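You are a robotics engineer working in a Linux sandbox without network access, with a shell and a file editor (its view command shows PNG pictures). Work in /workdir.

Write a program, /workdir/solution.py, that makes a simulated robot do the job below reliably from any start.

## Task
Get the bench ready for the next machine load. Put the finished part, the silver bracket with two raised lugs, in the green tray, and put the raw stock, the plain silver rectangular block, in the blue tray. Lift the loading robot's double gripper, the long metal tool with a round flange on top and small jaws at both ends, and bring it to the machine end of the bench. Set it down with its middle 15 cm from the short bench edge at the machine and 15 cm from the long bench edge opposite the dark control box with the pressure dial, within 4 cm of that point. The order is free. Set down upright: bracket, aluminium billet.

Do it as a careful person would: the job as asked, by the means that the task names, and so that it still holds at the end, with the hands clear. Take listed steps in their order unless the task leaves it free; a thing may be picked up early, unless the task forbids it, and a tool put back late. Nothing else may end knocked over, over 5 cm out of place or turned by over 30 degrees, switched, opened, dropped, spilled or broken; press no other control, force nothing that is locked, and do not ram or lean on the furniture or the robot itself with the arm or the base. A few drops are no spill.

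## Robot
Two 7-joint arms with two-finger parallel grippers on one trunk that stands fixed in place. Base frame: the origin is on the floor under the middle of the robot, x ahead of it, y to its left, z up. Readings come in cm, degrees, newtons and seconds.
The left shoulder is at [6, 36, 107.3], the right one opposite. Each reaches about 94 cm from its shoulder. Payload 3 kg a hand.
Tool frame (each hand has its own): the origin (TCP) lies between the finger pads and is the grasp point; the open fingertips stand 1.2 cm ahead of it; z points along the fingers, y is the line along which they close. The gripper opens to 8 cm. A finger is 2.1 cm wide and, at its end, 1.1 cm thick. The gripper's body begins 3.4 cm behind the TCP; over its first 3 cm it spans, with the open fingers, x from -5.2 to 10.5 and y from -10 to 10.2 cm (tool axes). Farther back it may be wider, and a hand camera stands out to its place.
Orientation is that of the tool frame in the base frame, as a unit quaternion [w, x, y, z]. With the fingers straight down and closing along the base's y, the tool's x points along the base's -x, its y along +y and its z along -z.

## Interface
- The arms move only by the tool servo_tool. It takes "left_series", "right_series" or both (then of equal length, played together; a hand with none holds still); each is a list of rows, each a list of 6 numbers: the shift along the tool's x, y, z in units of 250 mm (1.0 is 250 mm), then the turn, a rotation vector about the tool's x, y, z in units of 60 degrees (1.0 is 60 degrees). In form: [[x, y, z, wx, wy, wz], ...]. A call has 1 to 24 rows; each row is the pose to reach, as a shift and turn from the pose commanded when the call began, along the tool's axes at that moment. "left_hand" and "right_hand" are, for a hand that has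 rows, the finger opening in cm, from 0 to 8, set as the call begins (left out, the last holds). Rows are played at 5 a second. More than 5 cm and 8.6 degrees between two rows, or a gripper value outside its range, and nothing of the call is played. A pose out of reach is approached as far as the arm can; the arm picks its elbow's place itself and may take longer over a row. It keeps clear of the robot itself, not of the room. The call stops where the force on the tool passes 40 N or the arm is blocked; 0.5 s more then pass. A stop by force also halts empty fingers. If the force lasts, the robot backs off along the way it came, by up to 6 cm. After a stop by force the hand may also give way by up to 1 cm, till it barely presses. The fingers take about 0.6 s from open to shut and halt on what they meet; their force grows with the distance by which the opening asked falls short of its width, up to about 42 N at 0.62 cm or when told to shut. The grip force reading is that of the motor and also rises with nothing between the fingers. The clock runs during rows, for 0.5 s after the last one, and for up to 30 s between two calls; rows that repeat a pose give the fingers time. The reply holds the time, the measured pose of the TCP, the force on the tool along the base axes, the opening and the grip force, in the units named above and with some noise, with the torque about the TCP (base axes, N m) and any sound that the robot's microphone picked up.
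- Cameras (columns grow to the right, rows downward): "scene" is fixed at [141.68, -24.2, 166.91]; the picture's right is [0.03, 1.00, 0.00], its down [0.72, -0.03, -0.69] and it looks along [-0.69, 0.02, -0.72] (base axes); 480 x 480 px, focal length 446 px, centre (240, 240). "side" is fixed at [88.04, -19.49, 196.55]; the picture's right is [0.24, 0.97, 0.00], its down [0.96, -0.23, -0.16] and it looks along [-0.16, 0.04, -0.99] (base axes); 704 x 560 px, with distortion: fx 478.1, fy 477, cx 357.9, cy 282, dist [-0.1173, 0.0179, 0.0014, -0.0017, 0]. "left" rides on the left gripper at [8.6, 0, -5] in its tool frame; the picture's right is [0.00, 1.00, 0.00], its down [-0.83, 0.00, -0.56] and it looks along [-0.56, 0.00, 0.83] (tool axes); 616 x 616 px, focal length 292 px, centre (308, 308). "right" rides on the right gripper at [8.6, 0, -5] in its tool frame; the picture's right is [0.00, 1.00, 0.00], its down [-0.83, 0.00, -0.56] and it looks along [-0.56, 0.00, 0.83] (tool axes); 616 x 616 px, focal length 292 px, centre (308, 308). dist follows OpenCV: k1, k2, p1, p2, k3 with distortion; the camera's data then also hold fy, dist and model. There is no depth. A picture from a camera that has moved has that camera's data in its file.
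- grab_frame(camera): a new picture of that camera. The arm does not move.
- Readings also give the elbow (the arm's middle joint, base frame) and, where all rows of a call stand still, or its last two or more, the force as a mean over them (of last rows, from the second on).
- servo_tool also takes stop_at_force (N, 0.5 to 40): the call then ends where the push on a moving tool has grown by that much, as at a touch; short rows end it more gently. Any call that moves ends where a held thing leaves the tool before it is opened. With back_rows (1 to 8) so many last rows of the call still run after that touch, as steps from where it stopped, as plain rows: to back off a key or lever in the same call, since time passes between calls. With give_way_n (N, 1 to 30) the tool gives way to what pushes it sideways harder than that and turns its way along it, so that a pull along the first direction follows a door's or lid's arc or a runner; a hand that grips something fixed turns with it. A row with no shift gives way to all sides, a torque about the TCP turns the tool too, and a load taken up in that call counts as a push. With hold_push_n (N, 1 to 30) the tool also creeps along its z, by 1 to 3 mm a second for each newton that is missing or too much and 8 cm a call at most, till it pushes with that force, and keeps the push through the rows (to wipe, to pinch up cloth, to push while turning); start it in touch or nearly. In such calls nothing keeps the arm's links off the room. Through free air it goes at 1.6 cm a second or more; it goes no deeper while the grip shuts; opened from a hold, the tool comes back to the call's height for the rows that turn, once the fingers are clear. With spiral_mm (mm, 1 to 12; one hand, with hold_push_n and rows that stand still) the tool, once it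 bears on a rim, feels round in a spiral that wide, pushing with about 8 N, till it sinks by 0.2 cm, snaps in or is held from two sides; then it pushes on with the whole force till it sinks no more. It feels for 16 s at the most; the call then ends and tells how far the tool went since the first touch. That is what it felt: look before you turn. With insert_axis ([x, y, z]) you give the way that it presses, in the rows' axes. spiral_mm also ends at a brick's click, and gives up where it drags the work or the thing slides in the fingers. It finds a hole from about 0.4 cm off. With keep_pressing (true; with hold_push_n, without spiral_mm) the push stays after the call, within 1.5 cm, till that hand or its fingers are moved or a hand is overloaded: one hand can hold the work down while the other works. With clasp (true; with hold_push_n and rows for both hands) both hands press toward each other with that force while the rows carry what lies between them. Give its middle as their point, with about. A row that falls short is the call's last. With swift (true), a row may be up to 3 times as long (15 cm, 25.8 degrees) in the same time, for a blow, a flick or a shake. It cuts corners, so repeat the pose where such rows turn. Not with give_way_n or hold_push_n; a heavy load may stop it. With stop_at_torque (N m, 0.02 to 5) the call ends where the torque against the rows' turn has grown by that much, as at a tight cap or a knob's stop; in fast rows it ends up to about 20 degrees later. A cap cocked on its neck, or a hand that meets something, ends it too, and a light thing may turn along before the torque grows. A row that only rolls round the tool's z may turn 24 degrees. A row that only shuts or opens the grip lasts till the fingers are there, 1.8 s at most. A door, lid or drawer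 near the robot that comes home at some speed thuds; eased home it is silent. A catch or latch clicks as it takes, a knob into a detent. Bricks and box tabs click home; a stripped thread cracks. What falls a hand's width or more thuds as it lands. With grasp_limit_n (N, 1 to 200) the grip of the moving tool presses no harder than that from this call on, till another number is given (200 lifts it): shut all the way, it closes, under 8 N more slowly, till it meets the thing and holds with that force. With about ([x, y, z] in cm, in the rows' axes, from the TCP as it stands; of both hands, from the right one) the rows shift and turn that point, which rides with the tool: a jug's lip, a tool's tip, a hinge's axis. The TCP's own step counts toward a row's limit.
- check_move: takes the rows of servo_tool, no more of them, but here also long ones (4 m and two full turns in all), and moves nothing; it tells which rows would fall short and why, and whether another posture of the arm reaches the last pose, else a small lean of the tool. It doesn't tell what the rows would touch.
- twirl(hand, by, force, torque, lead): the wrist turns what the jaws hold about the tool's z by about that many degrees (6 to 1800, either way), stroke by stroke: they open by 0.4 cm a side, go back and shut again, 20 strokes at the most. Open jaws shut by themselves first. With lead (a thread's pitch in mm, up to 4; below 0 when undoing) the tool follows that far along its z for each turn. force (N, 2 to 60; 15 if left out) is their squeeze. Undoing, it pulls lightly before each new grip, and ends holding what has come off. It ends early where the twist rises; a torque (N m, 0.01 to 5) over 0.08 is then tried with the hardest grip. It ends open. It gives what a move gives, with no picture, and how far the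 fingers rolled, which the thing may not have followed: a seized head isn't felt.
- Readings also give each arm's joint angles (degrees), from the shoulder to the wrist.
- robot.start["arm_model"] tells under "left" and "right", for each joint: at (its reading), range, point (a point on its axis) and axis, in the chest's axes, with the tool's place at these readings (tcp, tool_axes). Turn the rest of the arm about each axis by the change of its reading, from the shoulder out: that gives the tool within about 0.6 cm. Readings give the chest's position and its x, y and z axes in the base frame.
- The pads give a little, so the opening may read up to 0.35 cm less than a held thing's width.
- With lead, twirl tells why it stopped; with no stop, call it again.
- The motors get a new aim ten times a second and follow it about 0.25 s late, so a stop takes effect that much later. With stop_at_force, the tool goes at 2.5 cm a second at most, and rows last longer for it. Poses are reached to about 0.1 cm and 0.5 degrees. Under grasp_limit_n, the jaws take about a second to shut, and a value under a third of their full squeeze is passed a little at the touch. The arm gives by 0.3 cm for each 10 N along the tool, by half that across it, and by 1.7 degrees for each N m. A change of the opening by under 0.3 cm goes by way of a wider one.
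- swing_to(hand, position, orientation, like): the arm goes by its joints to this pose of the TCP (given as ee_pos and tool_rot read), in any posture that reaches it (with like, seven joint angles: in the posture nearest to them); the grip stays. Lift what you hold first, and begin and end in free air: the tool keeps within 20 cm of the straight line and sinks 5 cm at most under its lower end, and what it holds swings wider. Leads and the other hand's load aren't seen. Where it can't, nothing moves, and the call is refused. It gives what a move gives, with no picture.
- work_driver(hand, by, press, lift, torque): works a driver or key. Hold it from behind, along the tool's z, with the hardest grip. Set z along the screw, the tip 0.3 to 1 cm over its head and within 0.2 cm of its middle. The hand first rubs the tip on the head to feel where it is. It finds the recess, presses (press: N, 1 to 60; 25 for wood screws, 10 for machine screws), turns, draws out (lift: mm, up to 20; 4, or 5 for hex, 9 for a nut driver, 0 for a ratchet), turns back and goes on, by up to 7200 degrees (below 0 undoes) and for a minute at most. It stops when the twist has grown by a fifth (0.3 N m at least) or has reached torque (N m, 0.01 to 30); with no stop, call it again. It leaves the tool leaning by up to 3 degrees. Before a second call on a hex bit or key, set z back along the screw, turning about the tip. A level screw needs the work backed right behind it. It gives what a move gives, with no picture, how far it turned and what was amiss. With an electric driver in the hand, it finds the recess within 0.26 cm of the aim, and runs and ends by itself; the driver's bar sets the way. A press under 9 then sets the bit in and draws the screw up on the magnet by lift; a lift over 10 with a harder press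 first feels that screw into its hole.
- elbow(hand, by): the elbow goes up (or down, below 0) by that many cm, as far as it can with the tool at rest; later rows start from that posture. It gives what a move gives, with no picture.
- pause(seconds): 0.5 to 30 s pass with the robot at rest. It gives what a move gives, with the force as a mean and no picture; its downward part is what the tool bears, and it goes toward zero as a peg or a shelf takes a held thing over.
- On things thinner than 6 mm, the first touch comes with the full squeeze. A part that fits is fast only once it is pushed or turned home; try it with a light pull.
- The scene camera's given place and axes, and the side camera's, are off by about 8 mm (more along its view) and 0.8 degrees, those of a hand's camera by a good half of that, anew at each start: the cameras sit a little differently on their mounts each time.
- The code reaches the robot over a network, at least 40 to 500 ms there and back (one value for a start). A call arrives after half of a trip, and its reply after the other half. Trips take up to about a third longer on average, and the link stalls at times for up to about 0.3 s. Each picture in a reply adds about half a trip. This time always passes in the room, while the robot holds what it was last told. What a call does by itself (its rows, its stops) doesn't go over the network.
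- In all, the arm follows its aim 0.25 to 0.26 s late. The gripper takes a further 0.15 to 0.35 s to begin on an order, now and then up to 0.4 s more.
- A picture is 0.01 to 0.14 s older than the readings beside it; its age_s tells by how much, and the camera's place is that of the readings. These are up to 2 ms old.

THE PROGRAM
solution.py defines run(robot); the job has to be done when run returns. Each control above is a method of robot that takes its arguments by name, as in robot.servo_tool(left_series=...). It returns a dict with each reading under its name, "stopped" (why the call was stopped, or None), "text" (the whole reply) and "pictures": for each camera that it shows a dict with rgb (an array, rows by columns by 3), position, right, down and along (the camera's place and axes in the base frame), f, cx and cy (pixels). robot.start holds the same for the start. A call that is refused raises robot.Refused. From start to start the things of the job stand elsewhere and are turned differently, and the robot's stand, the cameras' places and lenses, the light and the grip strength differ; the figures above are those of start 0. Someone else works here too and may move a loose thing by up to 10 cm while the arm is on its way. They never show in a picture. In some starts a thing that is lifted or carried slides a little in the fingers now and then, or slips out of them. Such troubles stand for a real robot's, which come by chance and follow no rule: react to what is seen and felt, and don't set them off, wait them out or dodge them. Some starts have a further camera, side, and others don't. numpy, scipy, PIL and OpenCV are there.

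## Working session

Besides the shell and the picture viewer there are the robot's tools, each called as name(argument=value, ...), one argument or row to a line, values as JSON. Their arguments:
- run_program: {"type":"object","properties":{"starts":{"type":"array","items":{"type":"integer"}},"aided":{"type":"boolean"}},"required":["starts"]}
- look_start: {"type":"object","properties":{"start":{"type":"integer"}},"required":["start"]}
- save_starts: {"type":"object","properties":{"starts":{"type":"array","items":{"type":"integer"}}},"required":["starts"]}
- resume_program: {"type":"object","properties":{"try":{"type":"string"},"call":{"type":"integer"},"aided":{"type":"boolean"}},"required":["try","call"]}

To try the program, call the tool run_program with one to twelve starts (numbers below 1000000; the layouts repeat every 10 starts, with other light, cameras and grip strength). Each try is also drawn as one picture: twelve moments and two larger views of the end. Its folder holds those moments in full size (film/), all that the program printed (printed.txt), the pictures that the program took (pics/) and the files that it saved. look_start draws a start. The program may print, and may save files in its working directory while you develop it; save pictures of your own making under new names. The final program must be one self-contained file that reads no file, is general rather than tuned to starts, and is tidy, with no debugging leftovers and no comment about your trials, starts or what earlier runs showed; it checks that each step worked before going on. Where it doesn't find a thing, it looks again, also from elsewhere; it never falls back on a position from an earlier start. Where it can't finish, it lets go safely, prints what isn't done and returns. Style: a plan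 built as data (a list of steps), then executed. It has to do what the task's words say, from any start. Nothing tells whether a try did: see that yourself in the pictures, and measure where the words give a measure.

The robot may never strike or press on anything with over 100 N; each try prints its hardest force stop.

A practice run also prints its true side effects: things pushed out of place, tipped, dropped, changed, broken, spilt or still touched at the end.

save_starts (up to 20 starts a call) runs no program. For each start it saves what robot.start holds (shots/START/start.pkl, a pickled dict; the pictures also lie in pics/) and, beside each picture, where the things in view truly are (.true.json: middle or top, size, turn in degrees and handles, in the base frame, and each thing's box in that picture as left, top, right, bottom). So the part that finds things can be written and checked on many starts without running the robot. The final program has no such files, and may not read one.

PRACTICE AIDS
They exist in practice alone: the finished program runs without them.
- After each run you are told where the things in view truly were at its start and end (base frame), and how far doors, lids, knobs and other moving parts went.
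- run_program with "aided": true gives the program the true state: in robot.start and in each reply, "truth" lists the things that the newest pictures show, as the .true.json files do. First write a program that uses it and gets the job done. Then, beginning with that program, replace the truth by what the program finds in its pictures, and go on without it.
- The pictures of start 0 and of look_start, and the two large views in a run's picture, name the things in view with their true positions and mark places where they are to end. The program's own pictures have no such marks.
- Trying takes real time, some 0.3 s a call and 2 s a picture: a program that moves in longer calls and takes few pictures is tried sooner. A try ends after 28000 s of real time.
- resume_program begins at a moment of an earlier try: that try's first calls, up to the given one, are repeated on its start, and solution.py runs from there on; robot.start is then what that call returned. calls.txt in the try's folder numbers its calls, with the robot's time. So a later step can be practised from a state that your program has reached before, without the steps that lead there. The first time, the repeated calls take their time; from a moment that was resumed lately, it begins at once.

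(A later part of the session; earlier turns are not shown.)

```bash
cd /workdir; cat dev/p4_arm.py dev/p5_plan.py
```

```text
# ---------------------------------------------------------------- the arms

class Halted(Exception):
    """A motion did not end as it was meant to."""


def tool_axes(yaw, tilt):
    """Fingers down; the camera looks toward the yaw, and a positive tilt raises it."""
    return turn(2, yaw) @ np.diag([-1.0, 1.0, -1.0]) @ turn(1, tilt)


def raised(hand, by):
    return hand + (0, 0, by, 0, 0)


class Arm:
    """One arm. A hand pose is [x, y, z, yaw, tilt]; the yaw counts whole turns of the wrist."""

    STRETCH, FOLD, TOOL_LENGTH, WRIST_OFFSET = 71.0, 30.0, 20.7, 8.8
    WRIST_RANGE, ELBOW_DRIFT = (-195, 100), 10

    def __init__(self, robot, side):
        self.robot, self.side, self.reply = robot, side, robot.start
        self.sign = 1 if side == "left" else -1
        self.shoulder = np.array([6.0, 36.0 * self.sign, 107.3])
        self.mount = np.zeros(6)

    def read(self, name):
        return self.reply[f"{self.side}_{name}"]

    @property
    def gap(self):
        return self.read("finger_gap")

    @property
    def axes(self):
        return Rotation.from_quat(np.roll(self.read("tool_rot"), -1)).as_matrix()

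    @property
    def hand(self):
        position, axes = np.array(self.read("ee_pos")), self.axes
        about = heading(position - self.shoulder) + self.sign * self.read("joint angles")[6]
        yaw = about + wrap(heading(axes[:, 1]) - 90 - about)
        return np.r_[position, yaw, heading((-axes[2, 2], axes[2, 0]))]

    def wrist_distance(self, positions, yaw, tilt):
        fingers = tool_axes(yaw, tilt)[:, 2]
        flange = positions - self.TOOL_LENGTH * fingers - self.shoulder
        forearm = unit(flange * (1, 1, 0)) - 0.27 * UP
        offset = unit(forearm - (forearm @ fingers)[..., None] * fingers)
        return np.linalg.norm(flange - self.WRIST_OFFSET * offset, axis=-1)

    def reaches(self, positions, yaw, tilt):
        distance = self.wrist_distance(positions, yaw, tilt)
        wrist = self.sign * (yaw - heading((positions - self.shoulder).T))
        return ((self.FOLD < distance) & (distance < self.STRETCH)
                & (self.WRIST_RANGE[0] < wrist) & (wrist < self.WRIST_RANGE[1]))

    def drawn_in(self, hand, spare=1.0):
        """The pose, drawn toward the shoulder as far as the arm's reach demands."""
        for _ in range(3):
            excess = max(self.wrist_distance(hand[:3], *hand[3:]) + spare - self.STRETCH, 0)
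            hand = hand - np.r_[excess * unit((hand[:3] - self.shoulder)[:2]), 0, 0, 0]
        return hand

    def route(self, start, goal):
        """Waypoints after the start, as straight as the reach allows."""
        change = goal - start
        count = int(max(np.linalg.norm(change[:3]) / 14, np.linalg.norm(change[3:]) / 30)) + 1
        return [self.drawn_in(start + change * k / count) for k in range(1, count)] + [goal]

    def route_over(self, goal, height):
        """Waypoints from here to the goal that cross the bench at this height or above."""
        start, end = (self.drawn_in(raised(hand, max(height - hand[2], 0)), 0) for hand in (self.hand, goal))
        return [start] + self.route(start, end) + [goal]

    def _rows(self, hands):
        position, axes = self.hand[:3], self.axes
        return [np.r_[(hand[:3] - position) @ axes / 25,
                      Rotation.from_matrix(axes.T @ tool_axes(*hand[3:])).as_rotvec(degrees=True) / 60].tolist()
                for hand in hands]

    def can_follow(self, waypoints):
        chosen = np.unique(np.linspace(0, len(waypoints) - 1, 24).round().astype(int))
        try:
            reply = self.robot.check_move(**{f"{self.side}_series": self._rows(waypoints[k] for k in chosen)})
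        except self.robot.Refused:
            return False
        return "fall short" not in reply["text"]

    def servo(self, rows, gap=None, **options):
        """One call of the servo; gives the reason for a stop, if there was one."""
        options[f"{self.side}_series"] = rows
        if gap is not None:
            options[f"{self.side}_hand"] = float(gap)
        try:
            self.reply = self.robot.servo_tool(**options)
        except self.robot.Refused as refusal:
            raise Halted(f"a move was refused: {refusal}") from refusal
        return self.reply["stopped"]

    def play(self, hands, gap=None, **options):
        return self.servo(self._rows(hands), gap, **options)

    def follow(self, waypoints, step=4.0, gap=None):
        """Move through the waypoints, easing into and out of each call, and check the arrival."""
        self.level()
        path = np.vstack([self.hand, *waypoints])
        legs = np.diff(path, axis=0)
        rows = np.maximum(np.linalg.norm(legs[:, :3], axis=1) / step,
                          np.linalg.norm(legs[:, 3:], axis=1) / (1.6 * step))
        marks = np.r_[0, np.cumsum(rows + 1e-6)]
        bounds = np.linspace(0, marks[-1], int(marks[-1] / 20) + 2)
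        for begin, end in zip(bounds, bounds[1:]):
            start, count = self.hand, int(end - begin) + 3
            paces = np.minimum(np.minimum(np.arange(count), np.arange(count)[::-1]) / 3 + 1 / 3, 1)
            if paces.sum() < end - begin:
                paces = np.ones(count)
            stops = np.r_[begin + (end - begin) * np.cumsum(paces) / paces.sum(), end]
            stopped = self.play(np.transpose([np.interp(stops, marks, column) for column in path.T]), gap)
            if stopped:
                if "blocked" in stopped:
                    self.back_off(start)
                raise Halted(stopped)
        miss = self.hand - path[-1]
        if np.linalg.norm(miss[:3]) > 1.0 or np.linalg.norm(miss[3:]) > 4.0:
            raise Halted("the hand fell short")

    def level(self):
        """Take out a sideways lean that a halted move has left in the hand."""
        row = np.array(self._rows([self.hand])[0])
        count = int(np.linalg.norm(row[3:]) * 60 / 3)
        if count:
            self.servo(np.linspace(0 * row, row, min(count, 23) + 2)[1:].tolist())

    def back_off(self, toward):
        """Retrace a few centimetres, so that the arm does not stay leaning on something."""
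        way = toward - self.hand
        share = 4 / max(np.linalg.norm(way[:3]), np.linalg.norm(way[3:]) / 4, 4)
        self.play(np.linspace(self.hand, self.hand + share * way, 5)[1:])

    def straighten(self):
        """Bring an elbow that has drifted to the side back over the line to the hand."""
        joints = self.read("joint angles")
        if abs(joints[2]) > self.ELBOW_DRIFT:
            like = [-self.sign * heading(self.hand[:3] - self.shoulder), joints[1], 0.0, *joints[3:]]
            with suppress(self.robot.Refused):
                self.reply = self.robot.swing_to(hand=self.side, position=self.read("ee_pos"),
                                                 orientation=self.read("tool_rot"), like=like)

    def lower(self, goal, force, step):
        """Go straight to the goal, or till a touch; gives whether there was one."""
        start = self.hand
        count = min(int(np.linalg.norm((goal - start)[:3]) / step) + 1, 24)
        return bool(self.play(np.linspace(start, goal, count + 1)[1:], stop_at_force=force))

    def set_fingers(self, gap):
        self.play([self.hand] * 5, gap)

    def look(self, held=()):
        """A view from the hand's camera without the hand and the points that it holds."""
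        picture = self.robot.grab_frame(camera=self.side)["pictures"][self.side]
        body, _, _, *fingers = hand_solids(self.gap)
        hidden = [corners(solid) @ self.axes.T + self.hand[:3] for solid in [body, *fingers]]
        return View(picture, self.mount, hidden + list(held))

    def viewpoints(self, target, distance, risk):
        """Two hand poses, not far from the present one, that show the target from two sides."""
        ranked = []
        about = heading(target - self.shoulder)
        for wrist, tilt in itertools.product(range(-180, 91, 15), (-15, 10, 30)):
            yaw = about + self.sign * wrist
            axes = tool_axes(yaw, tilt)
            hand = self.drawn_in(np.r_[target - axes @ (CAMERA + distance * CAMERA_AXIS), yaw, tilt], 2)
            ray = unit(target - hand[:3] - axes @ CAMERA)
            off_axis, oblique = np.degrees(np.arccos(np.clip([ray @ axes @ CAMERA_AXIS, -ray[2]], -1, 1)))
            cost = 2 * off_axis + abs(oblique - 25) + 0.1 * abs(yaw - self.hand[3]) + risk(hand)
            if self.reaches(hand[:3], yaw, tilt) and cost < np.inf:
                ranked.append((cost, hand))
        hands = [hand for _, hand in sorted(ranked, key=lambda entry: entry[0])]
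        return hands[:1] + [hand for hand in hands if 40 < abs(hand[3] - hands[0][3]) < 95][:1]


# ---------------------------------------------------------------- the bench and places on it

def underside(solids):
    """Points that fill the solids, close enough together to meet a tray's wall."""
    return np.vstack([np.stack(np.meshgrid(*[np.linspace(low, high, int((high - low) / 1.1) + 2)
                                             for low, high in solid.T]), -1).reshape(-1, 3)
                      for solid in solids])


class Terrain:
    """Heights over the bench: firm for the things that are known, guessed for all else on it."""

    CELL, CLUTTER_HEIGHT, MACHINE_HEIGHT = 0.5, 3.3, 100.0

    def __init__(self, corner, clutter, poses):
        self.corner, self.points = corner, workspace(self.CELL, corner.floor)
        self.inward = corner.to_own(self.points)[..., :2]
        self.firm = np.zeros(clutter.shape, np.float32)
        for pose in sorted(poses, key=lambda pose: not pose.shape.colour):
            if pose.shape.colour:
                self.firm[self.under(pose, TRAY + [[-0.3], [0.3]])] = TRAY[1, 2]
                self.firm[self.under(pose, TRAY_INSIDE)] = TRAY_INSIDE[1, 2]
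                continue
            for solid in pose.shape.solids:
                top = pose.to_base(corners(solid))[:, 2].max() - corner.floor
                self.firm = np.maximum(self.firm, np.float32(top) * self.under(pose, solid))
        self.firm[self.inward[..., 1] < -1] = self.MACHINE_HEIGHT
        self.guessed = np.float32(self.CLUTTER_HEIGHT) * (clutter & (self.firm == 0) & (self.inward > 2).all(-1))
        self.firm = cv2.dilate(self.firm, np.ones((3, 3)))

    def cells(self, points):
        index = np.round((points[..., :2] - self.points[0, 0, :2]) / self.CELL).astype(int)
        return tuple(np.moveaxis(index.clip(0, np.array(self.points.shape[:2]) - 1), -1, 0))

    def under(self, pose, solid):
        outline = np.transpose(self.cells(pose.to_base(corners(solid)))[::-1]).astype(np.int32)
        return cv2.fillConvexPoly(np.zeros(self.points.shape[:2], np.uint8), cv2.convexHull(outline), 1) > 0

    def intrusion(self, points):
        """How deep the points reach into firm things, and into guessed ones."""
        at, heights = self.cells(points), points[:, 2] - self.corner.floor
        return (self.firm[at] - heights).max(), max((self.guessed[at] - heights).max(), 0)

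    def cluttered(self, points):
        """The share of the points that lie over unknown things."""
        return (self.guessed[self.cells(points)] > 0).mean()

    def risk(self, hand):
        """A cost for looking from this hand pose: unknown things below it might be tall."""
        return hindrance(self, hand, 8) + 60 * self.cluttered(hand_points(hand, 8))

    def highest(self, points):
        return np.maximum(self.firm, self.guessed)[self.cells(points)].max() + self.corner.floor

    def clearance(self):
        """How far each cell is from any thing and from the bench's edges."""
        free = (self.firm == 0) & (self.guessed == 0) & (self.inward > 0).all(-1)
        return cv2.distanceTransform(np.pad(free[1:-1, 1:-1], 1).astype(np.uint8), cv2.DIST_L2, 5) * self.CELL


class InTray:
    """Upright in a tray, as far from its walls as the reach allows."""

    def __init__(self, tray):
        self.tray = tray

    def margin(self, points):
        return (TRAY_INSIDE[1] - abs(self.tray.to_own(points)))[..., :2].min((-1, -2))

    def spots(self, hull):
        points = self.tray.to_base(grid(np.arange(-7, 7.1), np.arange(-8, 8.1), TRAY_INSIDE[1, 2]).reshape(-1, 3))
        margin = self.margin(points[:, None] + hull)
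        costs = 1.5 * np.maximum(3.5 - margin, 0) ** 1.5 + 0.1 * np.linalg.norm(points[:, :2] - self.tray.xy, axis=1)
        return points[margin > 0.6], costs[margin > 0.6]

    def holds(self, pose):
        return pose.stance == 0 and self.margin(pose.to_base(pose.shape.hull)) > -0.4


class AtPoint:
    """With its middle on a point of the bench."""

    def __init__(self, point):
        self.point = point

    def spots(self, hull):
        shifts = grid(*[(-1.0, 0.0, 1.0)] * 2).reshape(-1, 3)
        return self.point + shifts, 10 * np.linalg.norm(shifts, axis=1)

    def holds(self, pose):
        return np.linalg.norm(pose.xy - self.point[:2]) < 2.0


class OnFreeBench:
    """A roomy place on the way, well within the reach of the arm that goes on from there."""

    def __init__(self, terrain, start, shoulder):
        points, room = terrain.points[::6, ::6], terrain.clearance()[::6, ::6]
        costs = (0.1 * np.linalg.norm(points[..., :2] - start, axis=-1) + 0.6 * np.maximum(11 - room, 0)
                 + 0.3 * np.maximum(np.linalg.norm(points[..., :2] - shoulder[:2], axis=-1) - 68, 0))
        self.points, self.costs = points[room > 6], costs[room > 6]

    def spots(self, hull):
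        return self.points, self.costs


# ---------------------------------------------------------------- planning one transfer

@dataclass(frozen=True)
class Grasp:
    arm: Arm
    thing: Pose
    hand: np.ndarray
    width: float
    opening: float
    cost: float

    @property
    def lookout(self):
        """Where the camera shows the thing well, on the way to the grasp."""
        back = 13 if self.thing.shape is DOUBLE_GRIPPER else 10
        return self.arm.drawn_in(self.hand - np.r_[back * tool_axes(*self.hand[3:])[:, 2], 0, 0], 0)

    def carried(self, points, hand):
        """Where points of the thing's own frame are when the hand is at this pose."""
        swing = tool_axes(*hand[3:]) @ tool_axes(*self.hand[3:]).T
        return (self.thing.to_base(points) - self.hand[:3]) @ swing.T + hand[:3]

    def follows(self, thing):
        """The same grasp on the thing at a slightly different pose."""
        yaw = wrap(thing.yaw - self.thing.yaw)
        position = turn(2, yaw) @ (self.hand[:3] - self.thing.origin) + thing.origin
        return replace(self, thing=thing, hand=np.r_[position, self.hand[3] + yaw, self.hand[4]])


@dataclass(frozen=True)
class Transfer:
    grasp: Grasp
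    hand: np.ndarray
    result: Pose
    cost: float

    def carry(self, terrain, start):
        """Waypoints from the hand's start to above the place, clear of all that is on the way."""
        grasp = self.grasp
        body = underside(grasp.thing.shape.solids) * (1.2, 1.2, 1)
        path = [start] + grasp.arm.route(start, raised(self.hand, start[2] - self.hand[2]))
        height = self.hand[2] + LIFT
        for a, b in zip(path, path[1:]):
            for hand in np.linspace(a, b, 8):
                for points in (grasp.carried(body, hand), hand_points(hand, grasp.width)):
                    top = min(terrain.highest(points), terrain.corner.floor + 6)
                    height = max(height, hand[2] + top + 1.8 - points[:, 2].min())
        height = max(height, grasp.hand[2] + LIFT)
        return [raised(hand, height - hand[2]) for hand in path]


@lru_cache
def hand_body(gap):
    return np.vstack([underside(hand_solids(gap)), corners(WRIST)])


def hand_points(hand, gap):
    return hand_body(gap) @ tool_axes(*hand[3:]).T + hand[:3]


def hindrance(terrain, hand, gap):
    """A cost for a hand pose that is tight, infinite for one that meets something."""
    firm, guessed = terrain.intrusion(hand_points(hand, gap))
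    return np.inf if firm > -0.2 else 4 * guessed + 4 * max(firm + 0.8, 0)


def grasps(arm, thing, terrain):
    """All ways in which this arm can take hold of the thing."""
    hull = thing.to_base(thing.shape.hull)
    tilts = (0,) if thing.shape is DOUBLE_GRIPPER else (-25, -12, 0, 12, 22, 30, 36, 42)
    for grip, half_turns, tilt in itertools.product(thing.shape.grips, range(-2, 2), tilts):
        closing = thing.axes[:, grip.axis]
        if abs(closing[2]) > 0.2:
            continue
        yaw = heading(closing) + 90 + 180 * half_turns
        axes = tool_axes(yaw, tilt)
        tips = grip.tips if thing.stance == 0 else max(np.ptp(hull[:, 2]) - 2.7, 0.35)
        position = thing.to_base(grip.height * UP) + 0.2 * axes[:, 2]
        position[2] = thing.floor + tips - 1.2 * axes[2, 2] + 1.05 * abs(axes[2, 0])
        position -= axes[:, 2] * max(((position - hull) @ axes[:, 2]).max() - 3.0, 0)
        if not arm.reaches(position, yaw, tilt):
            continue
        hand = np.r_[position, yaw, tilt]
        cost, opening = min((hindrance(terrain, hand, gap) + extra, gap) for gap, extra in
                            ((min(grip.width + 3, 8), 0), (np.clip(grip.width + 1.4, 2.8, 8), 2)))
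        cost += grip.cost + 0.005 * abs(yaw - arm.hand[3]) + 0.3 * max(arm.wrist_distance(position, yaw, tilt) - 66, 0)
        if cost < np.inf:
            yield Grasp(arm, thing, hand, grip.width, opening, cost)


def transfer_to(target, grasp, terrain):
    """The best way to set the grasped thing down at the target, stood up if it lies; or None."""
    arm, thing = grasp.arm, grasp.thing
    shape, options = thing.shape, []
    tilts = {grasp.hand[4]} | ({-36, -32, -28, 42, 48, 54} if thing.stance else set())
    for turned, tilt in itertools.product(range(-210, 211, 15), tilts):
        hand = np.array([0, 0, 0, grasp.hand[3] + turned, tilt])
        origin, ahead, above = grasp.carried(np.array([(0, 0, 0), (1, 0, 0), UP]), hand)
        lean = np.degrees(np.arccos(min((above - origin)[2], 1)))
        if tilt == grasp.hand[4]:
            stance, yaw, cost = thing.stance, thing.yaw + turned, 30 * bool(thing.stance) + 0.06 * abs(tilt)
        elif lean < (32 if shape is BRACKET else 21):
            stance, yaw, cost = 0, heading(ahead - origin), 0.4 * lean
        else:
            continue
        hull = grasp.carried(shape.hull, hand)
        foot = np.r_[(hull.min(0) + hull.max(0))[:2] / 2, hull[:, 2].min()]
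        points, costs = target.spots(hull - foot)
        costs = costs + cost + 0.012 * abs(turned) + np.maximum(arm.wrist_distance(points - foot, *hand[3:]) - 69, 0)
        within = np.flatnonzero(arm.reaches(points - foot, *hand[3:]))
        for k in within[np.argsort(costs[within])[:6]]:
            result = Pose(shape, *points[k, :2], yaw, points[k, 2], stance)
            options.append(Transfer(grasp, np.r_[points[k] - foot, hand[3:]], result, grasp.cost + costs[k]))
    best = None
    for option in sorted(options, key=lambda option: option.cost)[:40]:
        if best and option.cost >= best.cost:
            break
        firm, guessed = terrain.intrusion(grasp.carried(underside(shape.solids), option.hand))
        cost = option.cost + guessed + hindrance(terrain, option.hand, min(grasp.width + RELEASE, 8))
        if firm < 0.1 and cost < (best.cost if best else np.inf):
            best = replace(option, cost=cost)
    return best


def transfers(arms, thing, target, terrain):
    found = (transfer_to(target, grasp, terrain) for arm in arms for grasp in grasps(arm, thing, terrain))
    return sorted(filter(None, found), key=lambda transfer: transfer.cost)
```

```bash
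cd /workdir; cat dev/p6_job.py; cat dev/tipper.py; cat dev/debug.py
```

```text
# ---------------------------------------------------------------- doing the job

class Job:
    """What is known of the bench, and the steps that a plan is made of."""

    SURVEY = (("right", ((60, -45, 32, -25, 10), (68, -26, 28, -75, 10), (62, -12, 25, 0, -10),
                         (68, -45, 28, 70, 0), (70, -28, 30, 150, 20))),
              ("left", ((60, 28, 32, 10, 10), (64, 0, 28, 60, 10), (60, 0, 25, -15, -10),
                        (68, 20, 28, -80, 5))))

    def __init__(self, robot):
        self.arms = {side: Arm(robot, side) for side in ("right", "left")}
        self.active = None
        self.floor = bench_height([View(picture, np.zeros(6)) for name, picture
                                   in robot.start["pictures"].items() if name != "side"])
        self.known, self.not_set_down = {}, set()
        self.clutter = None
        self.surveys = 0

    # ---- moving about

    def travel(self, arm, hand):
        """Take an empty hand somewhere: first up and clear, then across with the fingers open."""
        route = arm.route_over(hand, self.floor + SAFE_HEIGHT)
        if arm.hand[2] < self.floor + 9.5:
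            arm.follow([route.pop(0)], step=2.0)
        arm.follow(route, gap=8)

    def park(self, arm):
        home = np.array([42.0, 44.0 * arm.sign, self.floor + 32, 0, 0])
        if np.abs(arm.hand - home).max() > 3:
            self.travel(arm, home)
            arm.straighten()

    def make_way(self, arm):
        """Park the other arm, so that this one has the bench to itself."""
        self.active = arm
        for other in self.arms.values():
            if other is not arm:
                self.park(other)

    def views_from(self, arm, hands):
        self.make_way(arm)
        views = []
        for hand in hands:
            try:
                self.travel(arm, hand)
                arm.straighten()
            except Halted as halt:
                print(f"a viewpoint was not reached: {halt}")
            views.append(arm.look())
        return views

    # ---- finding things

    def terrain(self, without=None):
        return Terrain(self.known[BENCH_CORNER], self.clutter,
                       [pose for shape, pose in self.known.items() if shape not in (BENCH_CORNER, without)])

    def floor_at(self, xy):
        in_tray = any((abs(self.known[tray].to_own(np.r_[xy, 0])) < TRAY_INSIDE[1])[:2].all()
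                      for tray in TRAYS)
        return self.floor + in_tray * TRAY_INSIDE[1, 2]

    def calibrate(self, views, reaches):
        """Fit the cameras' mounts, the bench's height and all that is known to the views."""
        poses = align([(pose, views) for pose in self.known.values()], reaches,
                      [arm.mount for arm in self.arms.values()])
        self.known = {pose.shape: pose for pose in poses}
        self.floor = self.known[GREEN_TRAY].floor

    def find_bench(self, views):
        """Note the trays and the bench's corner, and set the cameras right by them."""
        floor = bench_height(views)
        trays = [find_tray(tray, views, floor) for tray in TRAYS]
        if not all(trays):
            return False
        self.known = {tray.shape: tray for tray in trays}
        self.calibrate(views, (16, 12, 8, 5))
        found = (find_corner(views, self.floor, tray.xy) for tray in trays)
        corner = max(filter(None, found), key=lambda pose: pose.score, default=None)
        if not corner or any(agreement(self.known[tray], views) < tray.sure for tray in TRAYS):
            return False
        self.known[BENCH_CORNER] = corner
        self.calibrate(views, (12, 8, 5, 3))
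        return True

    def survey(self, wanted):
        """Look over the whole bench, from other places each time; gives the things not found."""
        shift = np.array([3, 4, 3, 15, 5]) * (0, 1, -1)[self.surveys % 3] + (0, 0, self.floor, 0, 0)
        self.surveys += 1
        views = [view for side, hands in self.SURVEY
                 for view in self.views_from(self.arms[side], hands + shift)]
        first = BENCH_CORNER not in self.known
        if first and not self.find_bench(views):
            return wanted
        self.watch_trays(views)
        doubtful = {}
        for shape in wanted:
            tiles = self.tiles(views, 10 if shape is DOUBLE_GRIPPER else 2)
            found = self.recognise(shape, views, tiles, all_stances=not first)
            if first and found and found[0].score > shape.sure + 0.05:
                self.known[shape] = found[0]
                self.calibrate(views, (5, 3))
            else:
                doubtful[shape] = found[:3]
        if first:
            self.map_clutter(views)
        return [shape for shape, found in doubtful.items()
                if not any(self.inspect(shape, pose.xy) for pose in found)]

    def map_clutter(self, views):
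        """Mark where no view shows bare bench and no known thing stands."""
        bare, _ = tint_map(views, "bare", workspace(Terrain.CELL, self.floor))
        self.clutter = np.zeros(bare.shape, bool)
        near_known = cv2.dilate(np.uint8(self.terrain().firm > 0), np.ones((7, 7))) > 0
        self.clutter = cv2.morphologyEx(np.uint8((bare < 0.25) & ~near_known), cv2.MORPH_OPEN, np.ones((3, 3))) > 0

    def on_bench(self, xy, margin):
        return (self.known[BENCH_CORNER].to_own(np.r_[xy, 0])[:2] > margin).all()

    def tiles(self, views, least, around=None, radius=np.inf):
        """Busy tiles on the bench that an arm can reach."""
        return [(*xy, self.floor_at(xy)) for xy in busy_tiles(views, self.floor, least)
                if self.on_bench(xy, -2)
                and min(np.hypot(*(arm.shoulder[:2] - xy)) for arm in self.arms.values()) < 100
                and (around is None or np.hypot(*(around - xy)) < radius)]

    def recognise(self, shape, views, tiles, all_stances):
        """Fitted poses of the thing in these tiles, the likeliest first."""
        def rated(pose):
            return replace(pose, score=pose.score * loneliness(pose, views))

        stances = range(len(shape.stances)) if all_stances else [0]
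        rough = best_few(search(shape, views, tiles, stances), 60, 2, 15)
        rough = best_few(map(rated, rough), 12, 2, 25)
        found = [fitted(replace(pose, floor=self.floor_at(pose.xy)), views) for pose in rough]
        return sorted((pose for pose in found if self.on_bench(pose.xy, 0) and not self.is_another(pose, views)),
                      key=lambda pose: -rated(pose).score)

    def is_another(self, pose, views):
        """Whether another thing that is known to be there explains the place better."""
        for other in (self.known.get(shape) for shape in THINGS if shape is not pose.shape):
            if other and (abs(other.to_own(np.r_[pose.xy, other.floor + 1]))[:2]
                          < other.shape.hull.max(0)[:2] + 0.5).all():
                if fitted(other, views).score > min(pose.score, other.shape.sure):
                    return True
        return False

    def notice(self, shape, views, xy, radius):
        """Search the views around a place; note the thing if it is surely there."""
        terrain = self.terrain()
        found = [pose for pose in self.recognise(shape, views, self.tiles(views, 1, xy, radius), all_stances=True)
                 if pose.score > shape.sure + 0.15 * terrain.cluttered(pose.to_base(shape.points))]
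        if not found:
            return None
        pose, before = found[0], self.known.get(shape)
        if shape is BILLET and pose.stance and before:
            pose = fallen_from(before, pose)
        self.known[shape] = pose
        return pose

    def inspect(self, shape, xy, distance=30):
        """Look for the thing around a place, from two sides."""
        target = np.r_[xy, self.floor]
        arm = min(self.arms.values(),
                  key=lambda arm: np.linalg.norm(target - arm.shoulder) - 10 * (arm is self.active))
        views = self.views_from(arm, arm.viewpoints(target, distance, self.terrain().risk))
        if not views:
            return None
        self.watch_trays(views)
        return self.notice(shape, views, xy, 0.6 * distance)

    def find(self, shape):
        """See the thing afresh: near where it last was, or else anywhere on the bench."""
        if shape in self.known and any(self.inspect(shape, self.known[shape].xy, distance) for distance in (30, 40)):
            return True
        return any(not self.survey([shape]) for _ in range(2))

    def watch_trays(self, views):
        """Follow the trays that these views show, in case one has been moved."""
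        for shape in TRAYS:
            before, now = self.known[shape], find_tray(shape, views, self.floor)
            if now and np.linalg.norm(now.xy - before.xy) < 20:
                now = fitted(now, views, slack=1.6)
                if now.score > max(shape.sure, agreement(before, views) + 0.15):
                    self.known[shape] = now

    # ---- moving things

    def target(self, place):
        if place in TRAYS:
            return InTray(self.known[place])
        return AtPoint(self.known[BENCH_CORNER].to_base(np.array([*place, 0.0])))

    def choose(self, thing, place):
        """A transfer to the place, or else to a free spot from which one is possible."""
        terrain, target, arms = self.terrain(thing.shape), self.target(place), self.arms.values()
        if thing.stance == 0:
            for transfer in transfers(arms, thing, target, terrain)[:10]:
                if self.playable(transfer, terrain):
                    return transfer, target
        middle = target.spots(np.zeros((1, 3)))[0].mean(0)
        last = min(arms, key=lambda arm: np.linalg.norm(middle - arm.shoulder))
        spot = OnFreeBench(terrain, thing.xy, last.shoulder)
        for transfer in transfers(arms, thing, spot, terrain)[:20]:
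            onward = thing.stance or transfers([last], transfer.result, target, terrain)
            if onward and self.playable(transfer, terrain):
                return transfer, spot
        return None, None

    def playable(self, transfer, terrain):
        grasp = transfer.grasp
        self.make_way(grasp.arm)
        return grasp.arm.can_follow(
            grasp.arm.route_over(grasp.lookout, self.floor + SAFE_HEIGHT)
            + [grasp.hand] + transfer.carry(terrain, grasp.hand) + [transfer.hand])

    def still_there(self, grasp):
        """The grasp, corrected by a new picture; fails if the thing is not where it was."""
        views = [grasp.arm.look()]
        seen = fitted(grasp.thing, views)
        if seen.score < seen.shape.sure or not alike(seen, grasp.thing, 0.8, 8):
            raise Halted("it is not where it was")
        return grasp.follows(seen)

    def pick_up(self, grasp):
        arm = grasp.arm
        self.travel(arm, grasp.lookout)
        grasp = self.still_there(grasp)
        arm.follow([raised(grasp.hand, 4.5)], step=2.5)
        grasp = self.still_there(grasp)
        arm.follow([raised(grasp.hand, 4.0)], gap=grasp.opening)
        if arm.lower(grasp.hand, force=5, step=0.4) and arm.hand[2] > grasp.hand[2] + 0.5:
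            raise Halted("the fingers met something on the way down")
        arm.set_fingers(0)
        if abs(arm.gap - grasp.width) > 0.7:
            arm.set_fingers(grasp.opening)
            raise Halted("the fingers did not close on it")
        return replace(grasp, hand=np.r_[arm.hand[:3], grasp.hand[3:]])

    @staticmethod
    def holding(grasp):
        return grasp.arm.gap > max(grasp.width - 1.2, 0.3)

    def carry(self, transfer, place, target):
        """Bring the held thing above its place, following a tray that has been moved."""
        grasp, arm = transfer.grasp, transfer.grasp.arm
        shape = grasp.thing.shape
        for _ in range(4):
            lifted, *onward = transfer.carry(self.terrain(shape), arm.hand)
            arm.follow([lifted], step=CARRY_STEP)
            arm.follow(onward, step=CARRY_STEP)
            if not self.holding(grasp):
                raise Halted("it slipped out of the fingers")
            if not isinstance(target, InTray):
                return transfer
            self.watch_trays([arm.look([grasp.carried(shape.hull, raised(arm.hand, drop)) for drop in (0, -1)])])
            if alike(self.known[place], target.tray, 0.5, 4):
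                return transfer
            terrain, target = self.terrain(shape), self.target(place)
            transfer = transfer_to(target, grasp, terrain)
            if not transfer:
                target = OnFreeBench(terrain, arm.hand[:2], arm.shoulder)
                transfer = transfer_to(target, grasp, terrain)
            if not transfer:
                break
        raise Halted("its place keeps changing")

    def set_down(self, grasp, hand):
        """Lower the held thing till the bench bears it, and let go."""
        arm = grasp.arm
        force = 3 + max(-arm.read("ft_force")[2], 0)
        touched = arm.lower(raised(hand, 1.8), force + 1, step=0.4) or arm.lower(raised(hand, -1.2), force, step=0.15)
        if not self.holding(grasp):
            raise Halted("it slipped out of the fingers")
        if not touched or arm.hand[2] > hand[2] + 1.9:
            raise Halted("it did not come to stand where it should")
        self.let_go(grasp)

    def let_go(self, grasp):
        grasp.arm.set_fingers(min(grasp.width + RELEASE, 8))
        grasp.arm.follow([raised(grasp.arm.hand, 5)], step=1.5)

    def recover(self, grasp):
        """After a halt: set down what is still held, or else note about where it was lost."""
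        arm, shape = grasp.arm, grasp.thing.shape
        way_back = grasp.hand[:2] - arm.hand[:2]
        shift = unit(way_back) * min(np.linalg.norm(way_back), STOPPING_WAY) - way_back
        self.known[shape] = grasp.thing.nudged(*shift, arm.hand[3] - grasp.hand[3])
        if self.holding(grasp):
            terrain = self.terrain(shape)
            transfer = transfer_to(OnFreeBench(terrain, arm.hand[:2], arm.shoulder), grasp, terrain)
            if transfer:
                with suppress(Halted):
                    arm.follow(transfer.carry(terrain, arm.hand), step=CARRY_STEP)
                    self.known[shape] = transfer.result
            arm.lower(raised(arm.hand, self.floor + 1.5 - arm.hand[2]), force=4, step=0.3)
            self.let_go(grasp)

    def move(self, transfer, place, target):
        """Carry out one transfer; gives whether the thing was then seen where it was put."""
        grasp, shape = self.pick_up(transfer.grasp), transfer.grasp.thing.shape
        hand = raised(transfer.hand, grasp.hand[2] - transfer.grasp.hand[2])
        self.not_set_down.add(shape)
        try:
            transfer = self.carry(replace(transfer, grasp=grasp, hand=hand), place, target)
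            self.set_down(grasp, transfer.hand)
        except Halted:
            self.recover(grasp)
            raise
        self.not_set_down.remove(shape)
        self.known[shape] = transfer.result
        views = self.views_from(grasp.arm, [raised(replace(grasp, hand=transfer.hand).lookout, 3)])
        self.watch_trays(views)
        return bool(self.notice(shape, views, transfer.result.xy, 8))

    # ---- the steps

    def look_around(self):
        missing = THINGS
        for _ in range(3):
            missing = missing and self.survey(missing)
        return not missing

    def bring(self, shape, place):
        """Get the thing to its place, whatever happens to it on the way."""
        seen = shape in self.known
        for _ in range(ATTEMPTS):
            if not (seen or self.find(shape)):
                return False
            if self.target(place).holds(self.known[shape]) and shape not in self.not_set_down:
                return True
            try:
                transfer, target = self.choose(self.known[shape], place)
                if not transfer:
                    print(f"{shape.name}: no way to move it was found")
                    return False
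                seen = self.move(transfer, place, target)
            except Halted as halt:
                print(f"{shape.name}: {halt}; looking again")
                seen = False
        return False

    def confirm(self, shape, place):
        """See that the thing is still at its place, and bring it back if it is not."""
        return self.find(shape) and self.bring(shape, place)

    def stand_clear(self):
        for arm in self.arms.values():
            self.park(arm)
        return True


ERRANDS = [(DOUBLE_GRIPPER, (15.0, 15.0)), (BRACKET, GREEN_TRAY), (BILLET, BLUE_TRAY)]
PLAN = ([("look over the bench", Job.look_around, ())]
        + [(f"bring the {shape.name} to its place", Job.bring, (shape, place)) for shape, place in ERRANDS]
        + [(f"see the {shape.name} at its place", Job.confirm, (shape, place)) for shape, place in ERRANDS]
        + [("take the hands clear", Job.stand_clear, ())])


def run(robot):
    job = Job(robot)
    for title, step, arguments in PLAN:
        try:
            done = step(job, *arguments)
        except Halted as halt:
            print(f"{title}: {halt}")
            done = False
        print(f"{'done' if done else 'NOT DONE'}: {title}")

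# ======== practice only: the harness itself lets each part fall over once
_carry=Job.carry; _done=set()
_rng=np.random.default_rng()
def _tip(self,transfer,place,target):
    g=transfer.grasp; arm=g.arm; shape=g.thing.shape
    if shape is DOUBLE_GRIPPER or shape in _done: return _carry(self,transfer,place,target)
    _done.add(shape)
    way=transfer.carry(self.terrain(shape),arm.hand); arm.follow(way[:1],step=1.5)
    P=np.array(way); u=_rng.choice([0.,.25,.5,1.,1.])*(len(P)-1); k=int(u)
    goal=np.array([np.interp(u,np.arange(len(P)),c) for c in P.T]); arm.follow(list(P[1:k+1])+[goal],step=3)
    s=_rng.choice([-1,1]); rows=[[0,0,0,s*a/60,0,0] for a in (6,12,18,24,24,24)]
    arm.reply=arm.robot.servo_tool(**{arm.side+'_series':rows})
    arm.reply=arm.robot.servo_tool(**{arm.side+'_series':[[0]*6]*5,arm.side+'_hand':5})
    arm.reply=arm.robot.servo_tool(**{arm.side+'_series':[[0,0,-.06,0,0,0]]*2+[[0,0,-.06,-s*a/60,0,0] for a in (6,12,18,24,24,24)],arm.side+'_hand':0})
    arm.set_fingers(0)
    raise Halted(f'tipped on purpose at {u:.1f}/{len(P)-1}')
Job.carry=_tip
PLAN=[p for p in PLAN if "double" not in p[0]]


# ======== development harness
import pickle, time, traceback, io, contextlib
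_run=run
_NAMES={'billet':'aluminium billet','bracket':'clamped bracket','double gripper':'double gripper','green tray':'out tray','blue tray':'tray'}
class Spy:
    def __init__(s,r): s._r=r; s.start=r.start; s.Refused=r.Refused; s.T={}; s.n=0; s.log=[]; s.t=0; s.last=r.start; s.note(r.start); s.elbow_y=0; s.arm=[]
    def note(s,r):
        for t in r.get('truth',[]):
            o=s.T.get(t['name']); c=t.get('centre',t.get('top'))
            if o and t['name'] in _NAMES.values() and (np.linalg.norm(np.subtract(c,o.get('centre',o.get('top'))))>.25 or abs(t.get('tilt',0)-o.get('tilt',0))>2): print(f"      truth {t['name']} {c} yaw {t.get('yaw')} tilt {t.get('tilt')}")
            s.T[t['name']]=t
    def __getattr__(s,name):
        f=getattr(s._r,name)
        def call(**kw):
            r=f(**kw); s.n+=1
            if name=='check_move':
                if 'short' in r['text']: print(f'    [{s.n}] check:',r['text'][:150])
            elif name=='grab_frame':
                s.note(r); c=kw['camera']; s.log.append((s.n,c,{'pictures':r['pictures'],'gap':s.last.get(c+'_finger_gap'),'all':dict(s.T),'mount':JOB.arms[c].mount.copy() if c in JOB.arms else None}))
            else:
                if name=='swing_to': kw={kw['hand']+'_series':0}
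                s.arm.append(f"{s.n} {name} {r['t']} "+' '.join(f"{h} {np.round(r[h+'_ee_pos']).astype(int)} e {np.round(r[h+'_elbow']).astype(int)} j {np.round(r[h+'_joint angles']).astype(int)}" for h in ('left','right') if h+'_series' in kw))
                s.last=r; s.t=r['t']; h='left' if 'left_series' in kw else 'right'; s.elbow_y=min(s.elbow_y,r['right_elbow'][1])
                if r['stopped'] or (h+'_hand' in kw and kw[h+'_hand']==0): print(f"    [{s.n}] t={s.t} {h} {r[h+'_ee_pos']} gap {r[h+'_finger_gap']} F {r[h+'_ft_force']} {(r['stopped'] or '').split(';')[0].replace('the force on the tool changed by as much as was asked','touch')}")
                extra=[l for l in r['text'].split('\n') if not l.startswith(('t:','left_','right_','chest','left joints','right joints','stopped'))]
                if extra: print(f'    [{s.n}] note',extra)
            return r
        return call
def _err(p):
    t=SPY.T.get(_NAMES.get(p.shape.name)); e=''
    if t:
        c=t.get('centre',t.get('top')); d=p.xy-c[:2]
        e=f" err {np.hypot(*d):.2f} {wrap(p.yaw-t['yaw']-(90 if p.shape is BRACKET else 0),180):.1f}"
    return f"{p.shape.name} ({p.x:.1f},{p.y:.1f}) yaw {p.yaw:.0f} st {p.stance} sc {p.score:.2f}{e}"
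def _wrap(name,fn):
    old=getattr(Job,name)
    def new(self,*a,**k):
        t0=time.process_time(); r=old(self,*a,**k); fn(self,a,r,time.process_time()-t0); return r
    setattr(Job,name,new)
_wrap('survey',lambda j,a,r,t:print(f'  [{SPY.n}] survey {t:.0f}s floor {j.floor:.2f}','; '.join(_err(p) for p in j.known.values())))
_wrap('recognise',lambda j,a,r,t:print(f'  [{SPY.n}] recognise {len(a[1])}v {len(a[2])}t {t:.0f}s',r and _err(r[0]),[(p.stance,round(float(p.score),2)) for p in r[1:] if not alike(p,r[0],1,10)][:3]))
_wrap('choose',lambda j,a,r,t:print(f'  [{SPY.n}] choose {t:.0f}s',r[0] and f"{r[0].grasp.arm.side} w {r[0].grasp.width} open {r[0].grasp.opening} pick {r[0].grasp.hand.round(1)} put {r[0].hand.round(1)} cost {r[0].cost:.1f} {type(r[1]).__name__}"))
_fitted=fitted
def _still(self,grasp,_old=Job.still_there):
    global fitted
    def f(*a): p=_fitted(*a); print(f'  [{SPY.n}] still?',_err(p)); return p
    fitted=f
    try: return _old(self,grasp)
    finally: fitted=_fitted
Job.still_there=_still
def _watch(self,views,_old=Job.watch_trays):
    b={t:self.known.get(t) for t in TRAYS}; _old(self,views)
    for t in TRAYS:
        if self.known.get(t) is not b[t]: print(f'  [{SPY.n}] tray update',_err(self.known[t]))
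Job.watch_trays=_watch
_init=Job.__init__
def _i(self,r):
    global JOB
    JOB=self; _init(self,r)
Job.__init__=_i
def run(robot):
    global SPY
    SPY=Spy(robot); out=io.StringIO()
    try:
        with contextlib.redirect_stdout(out): _run(SPY)
    except Exception: out.write(traceback.format_exc())
    out.write(f'elbow y min {SPY.elbow_y}\n')
    open('debug.txt','w').write(out.getvalue())
    open('arm.txt','w').write('\n'.join(SPY.arm))
    pickle.dump(SPY.log,open('log.pkl','wb'))
    print(' | '.join(l[:70] for l in out.getvalue().split('\n') if l and not l.startswith((' ','done','elbow')))[:600])
```

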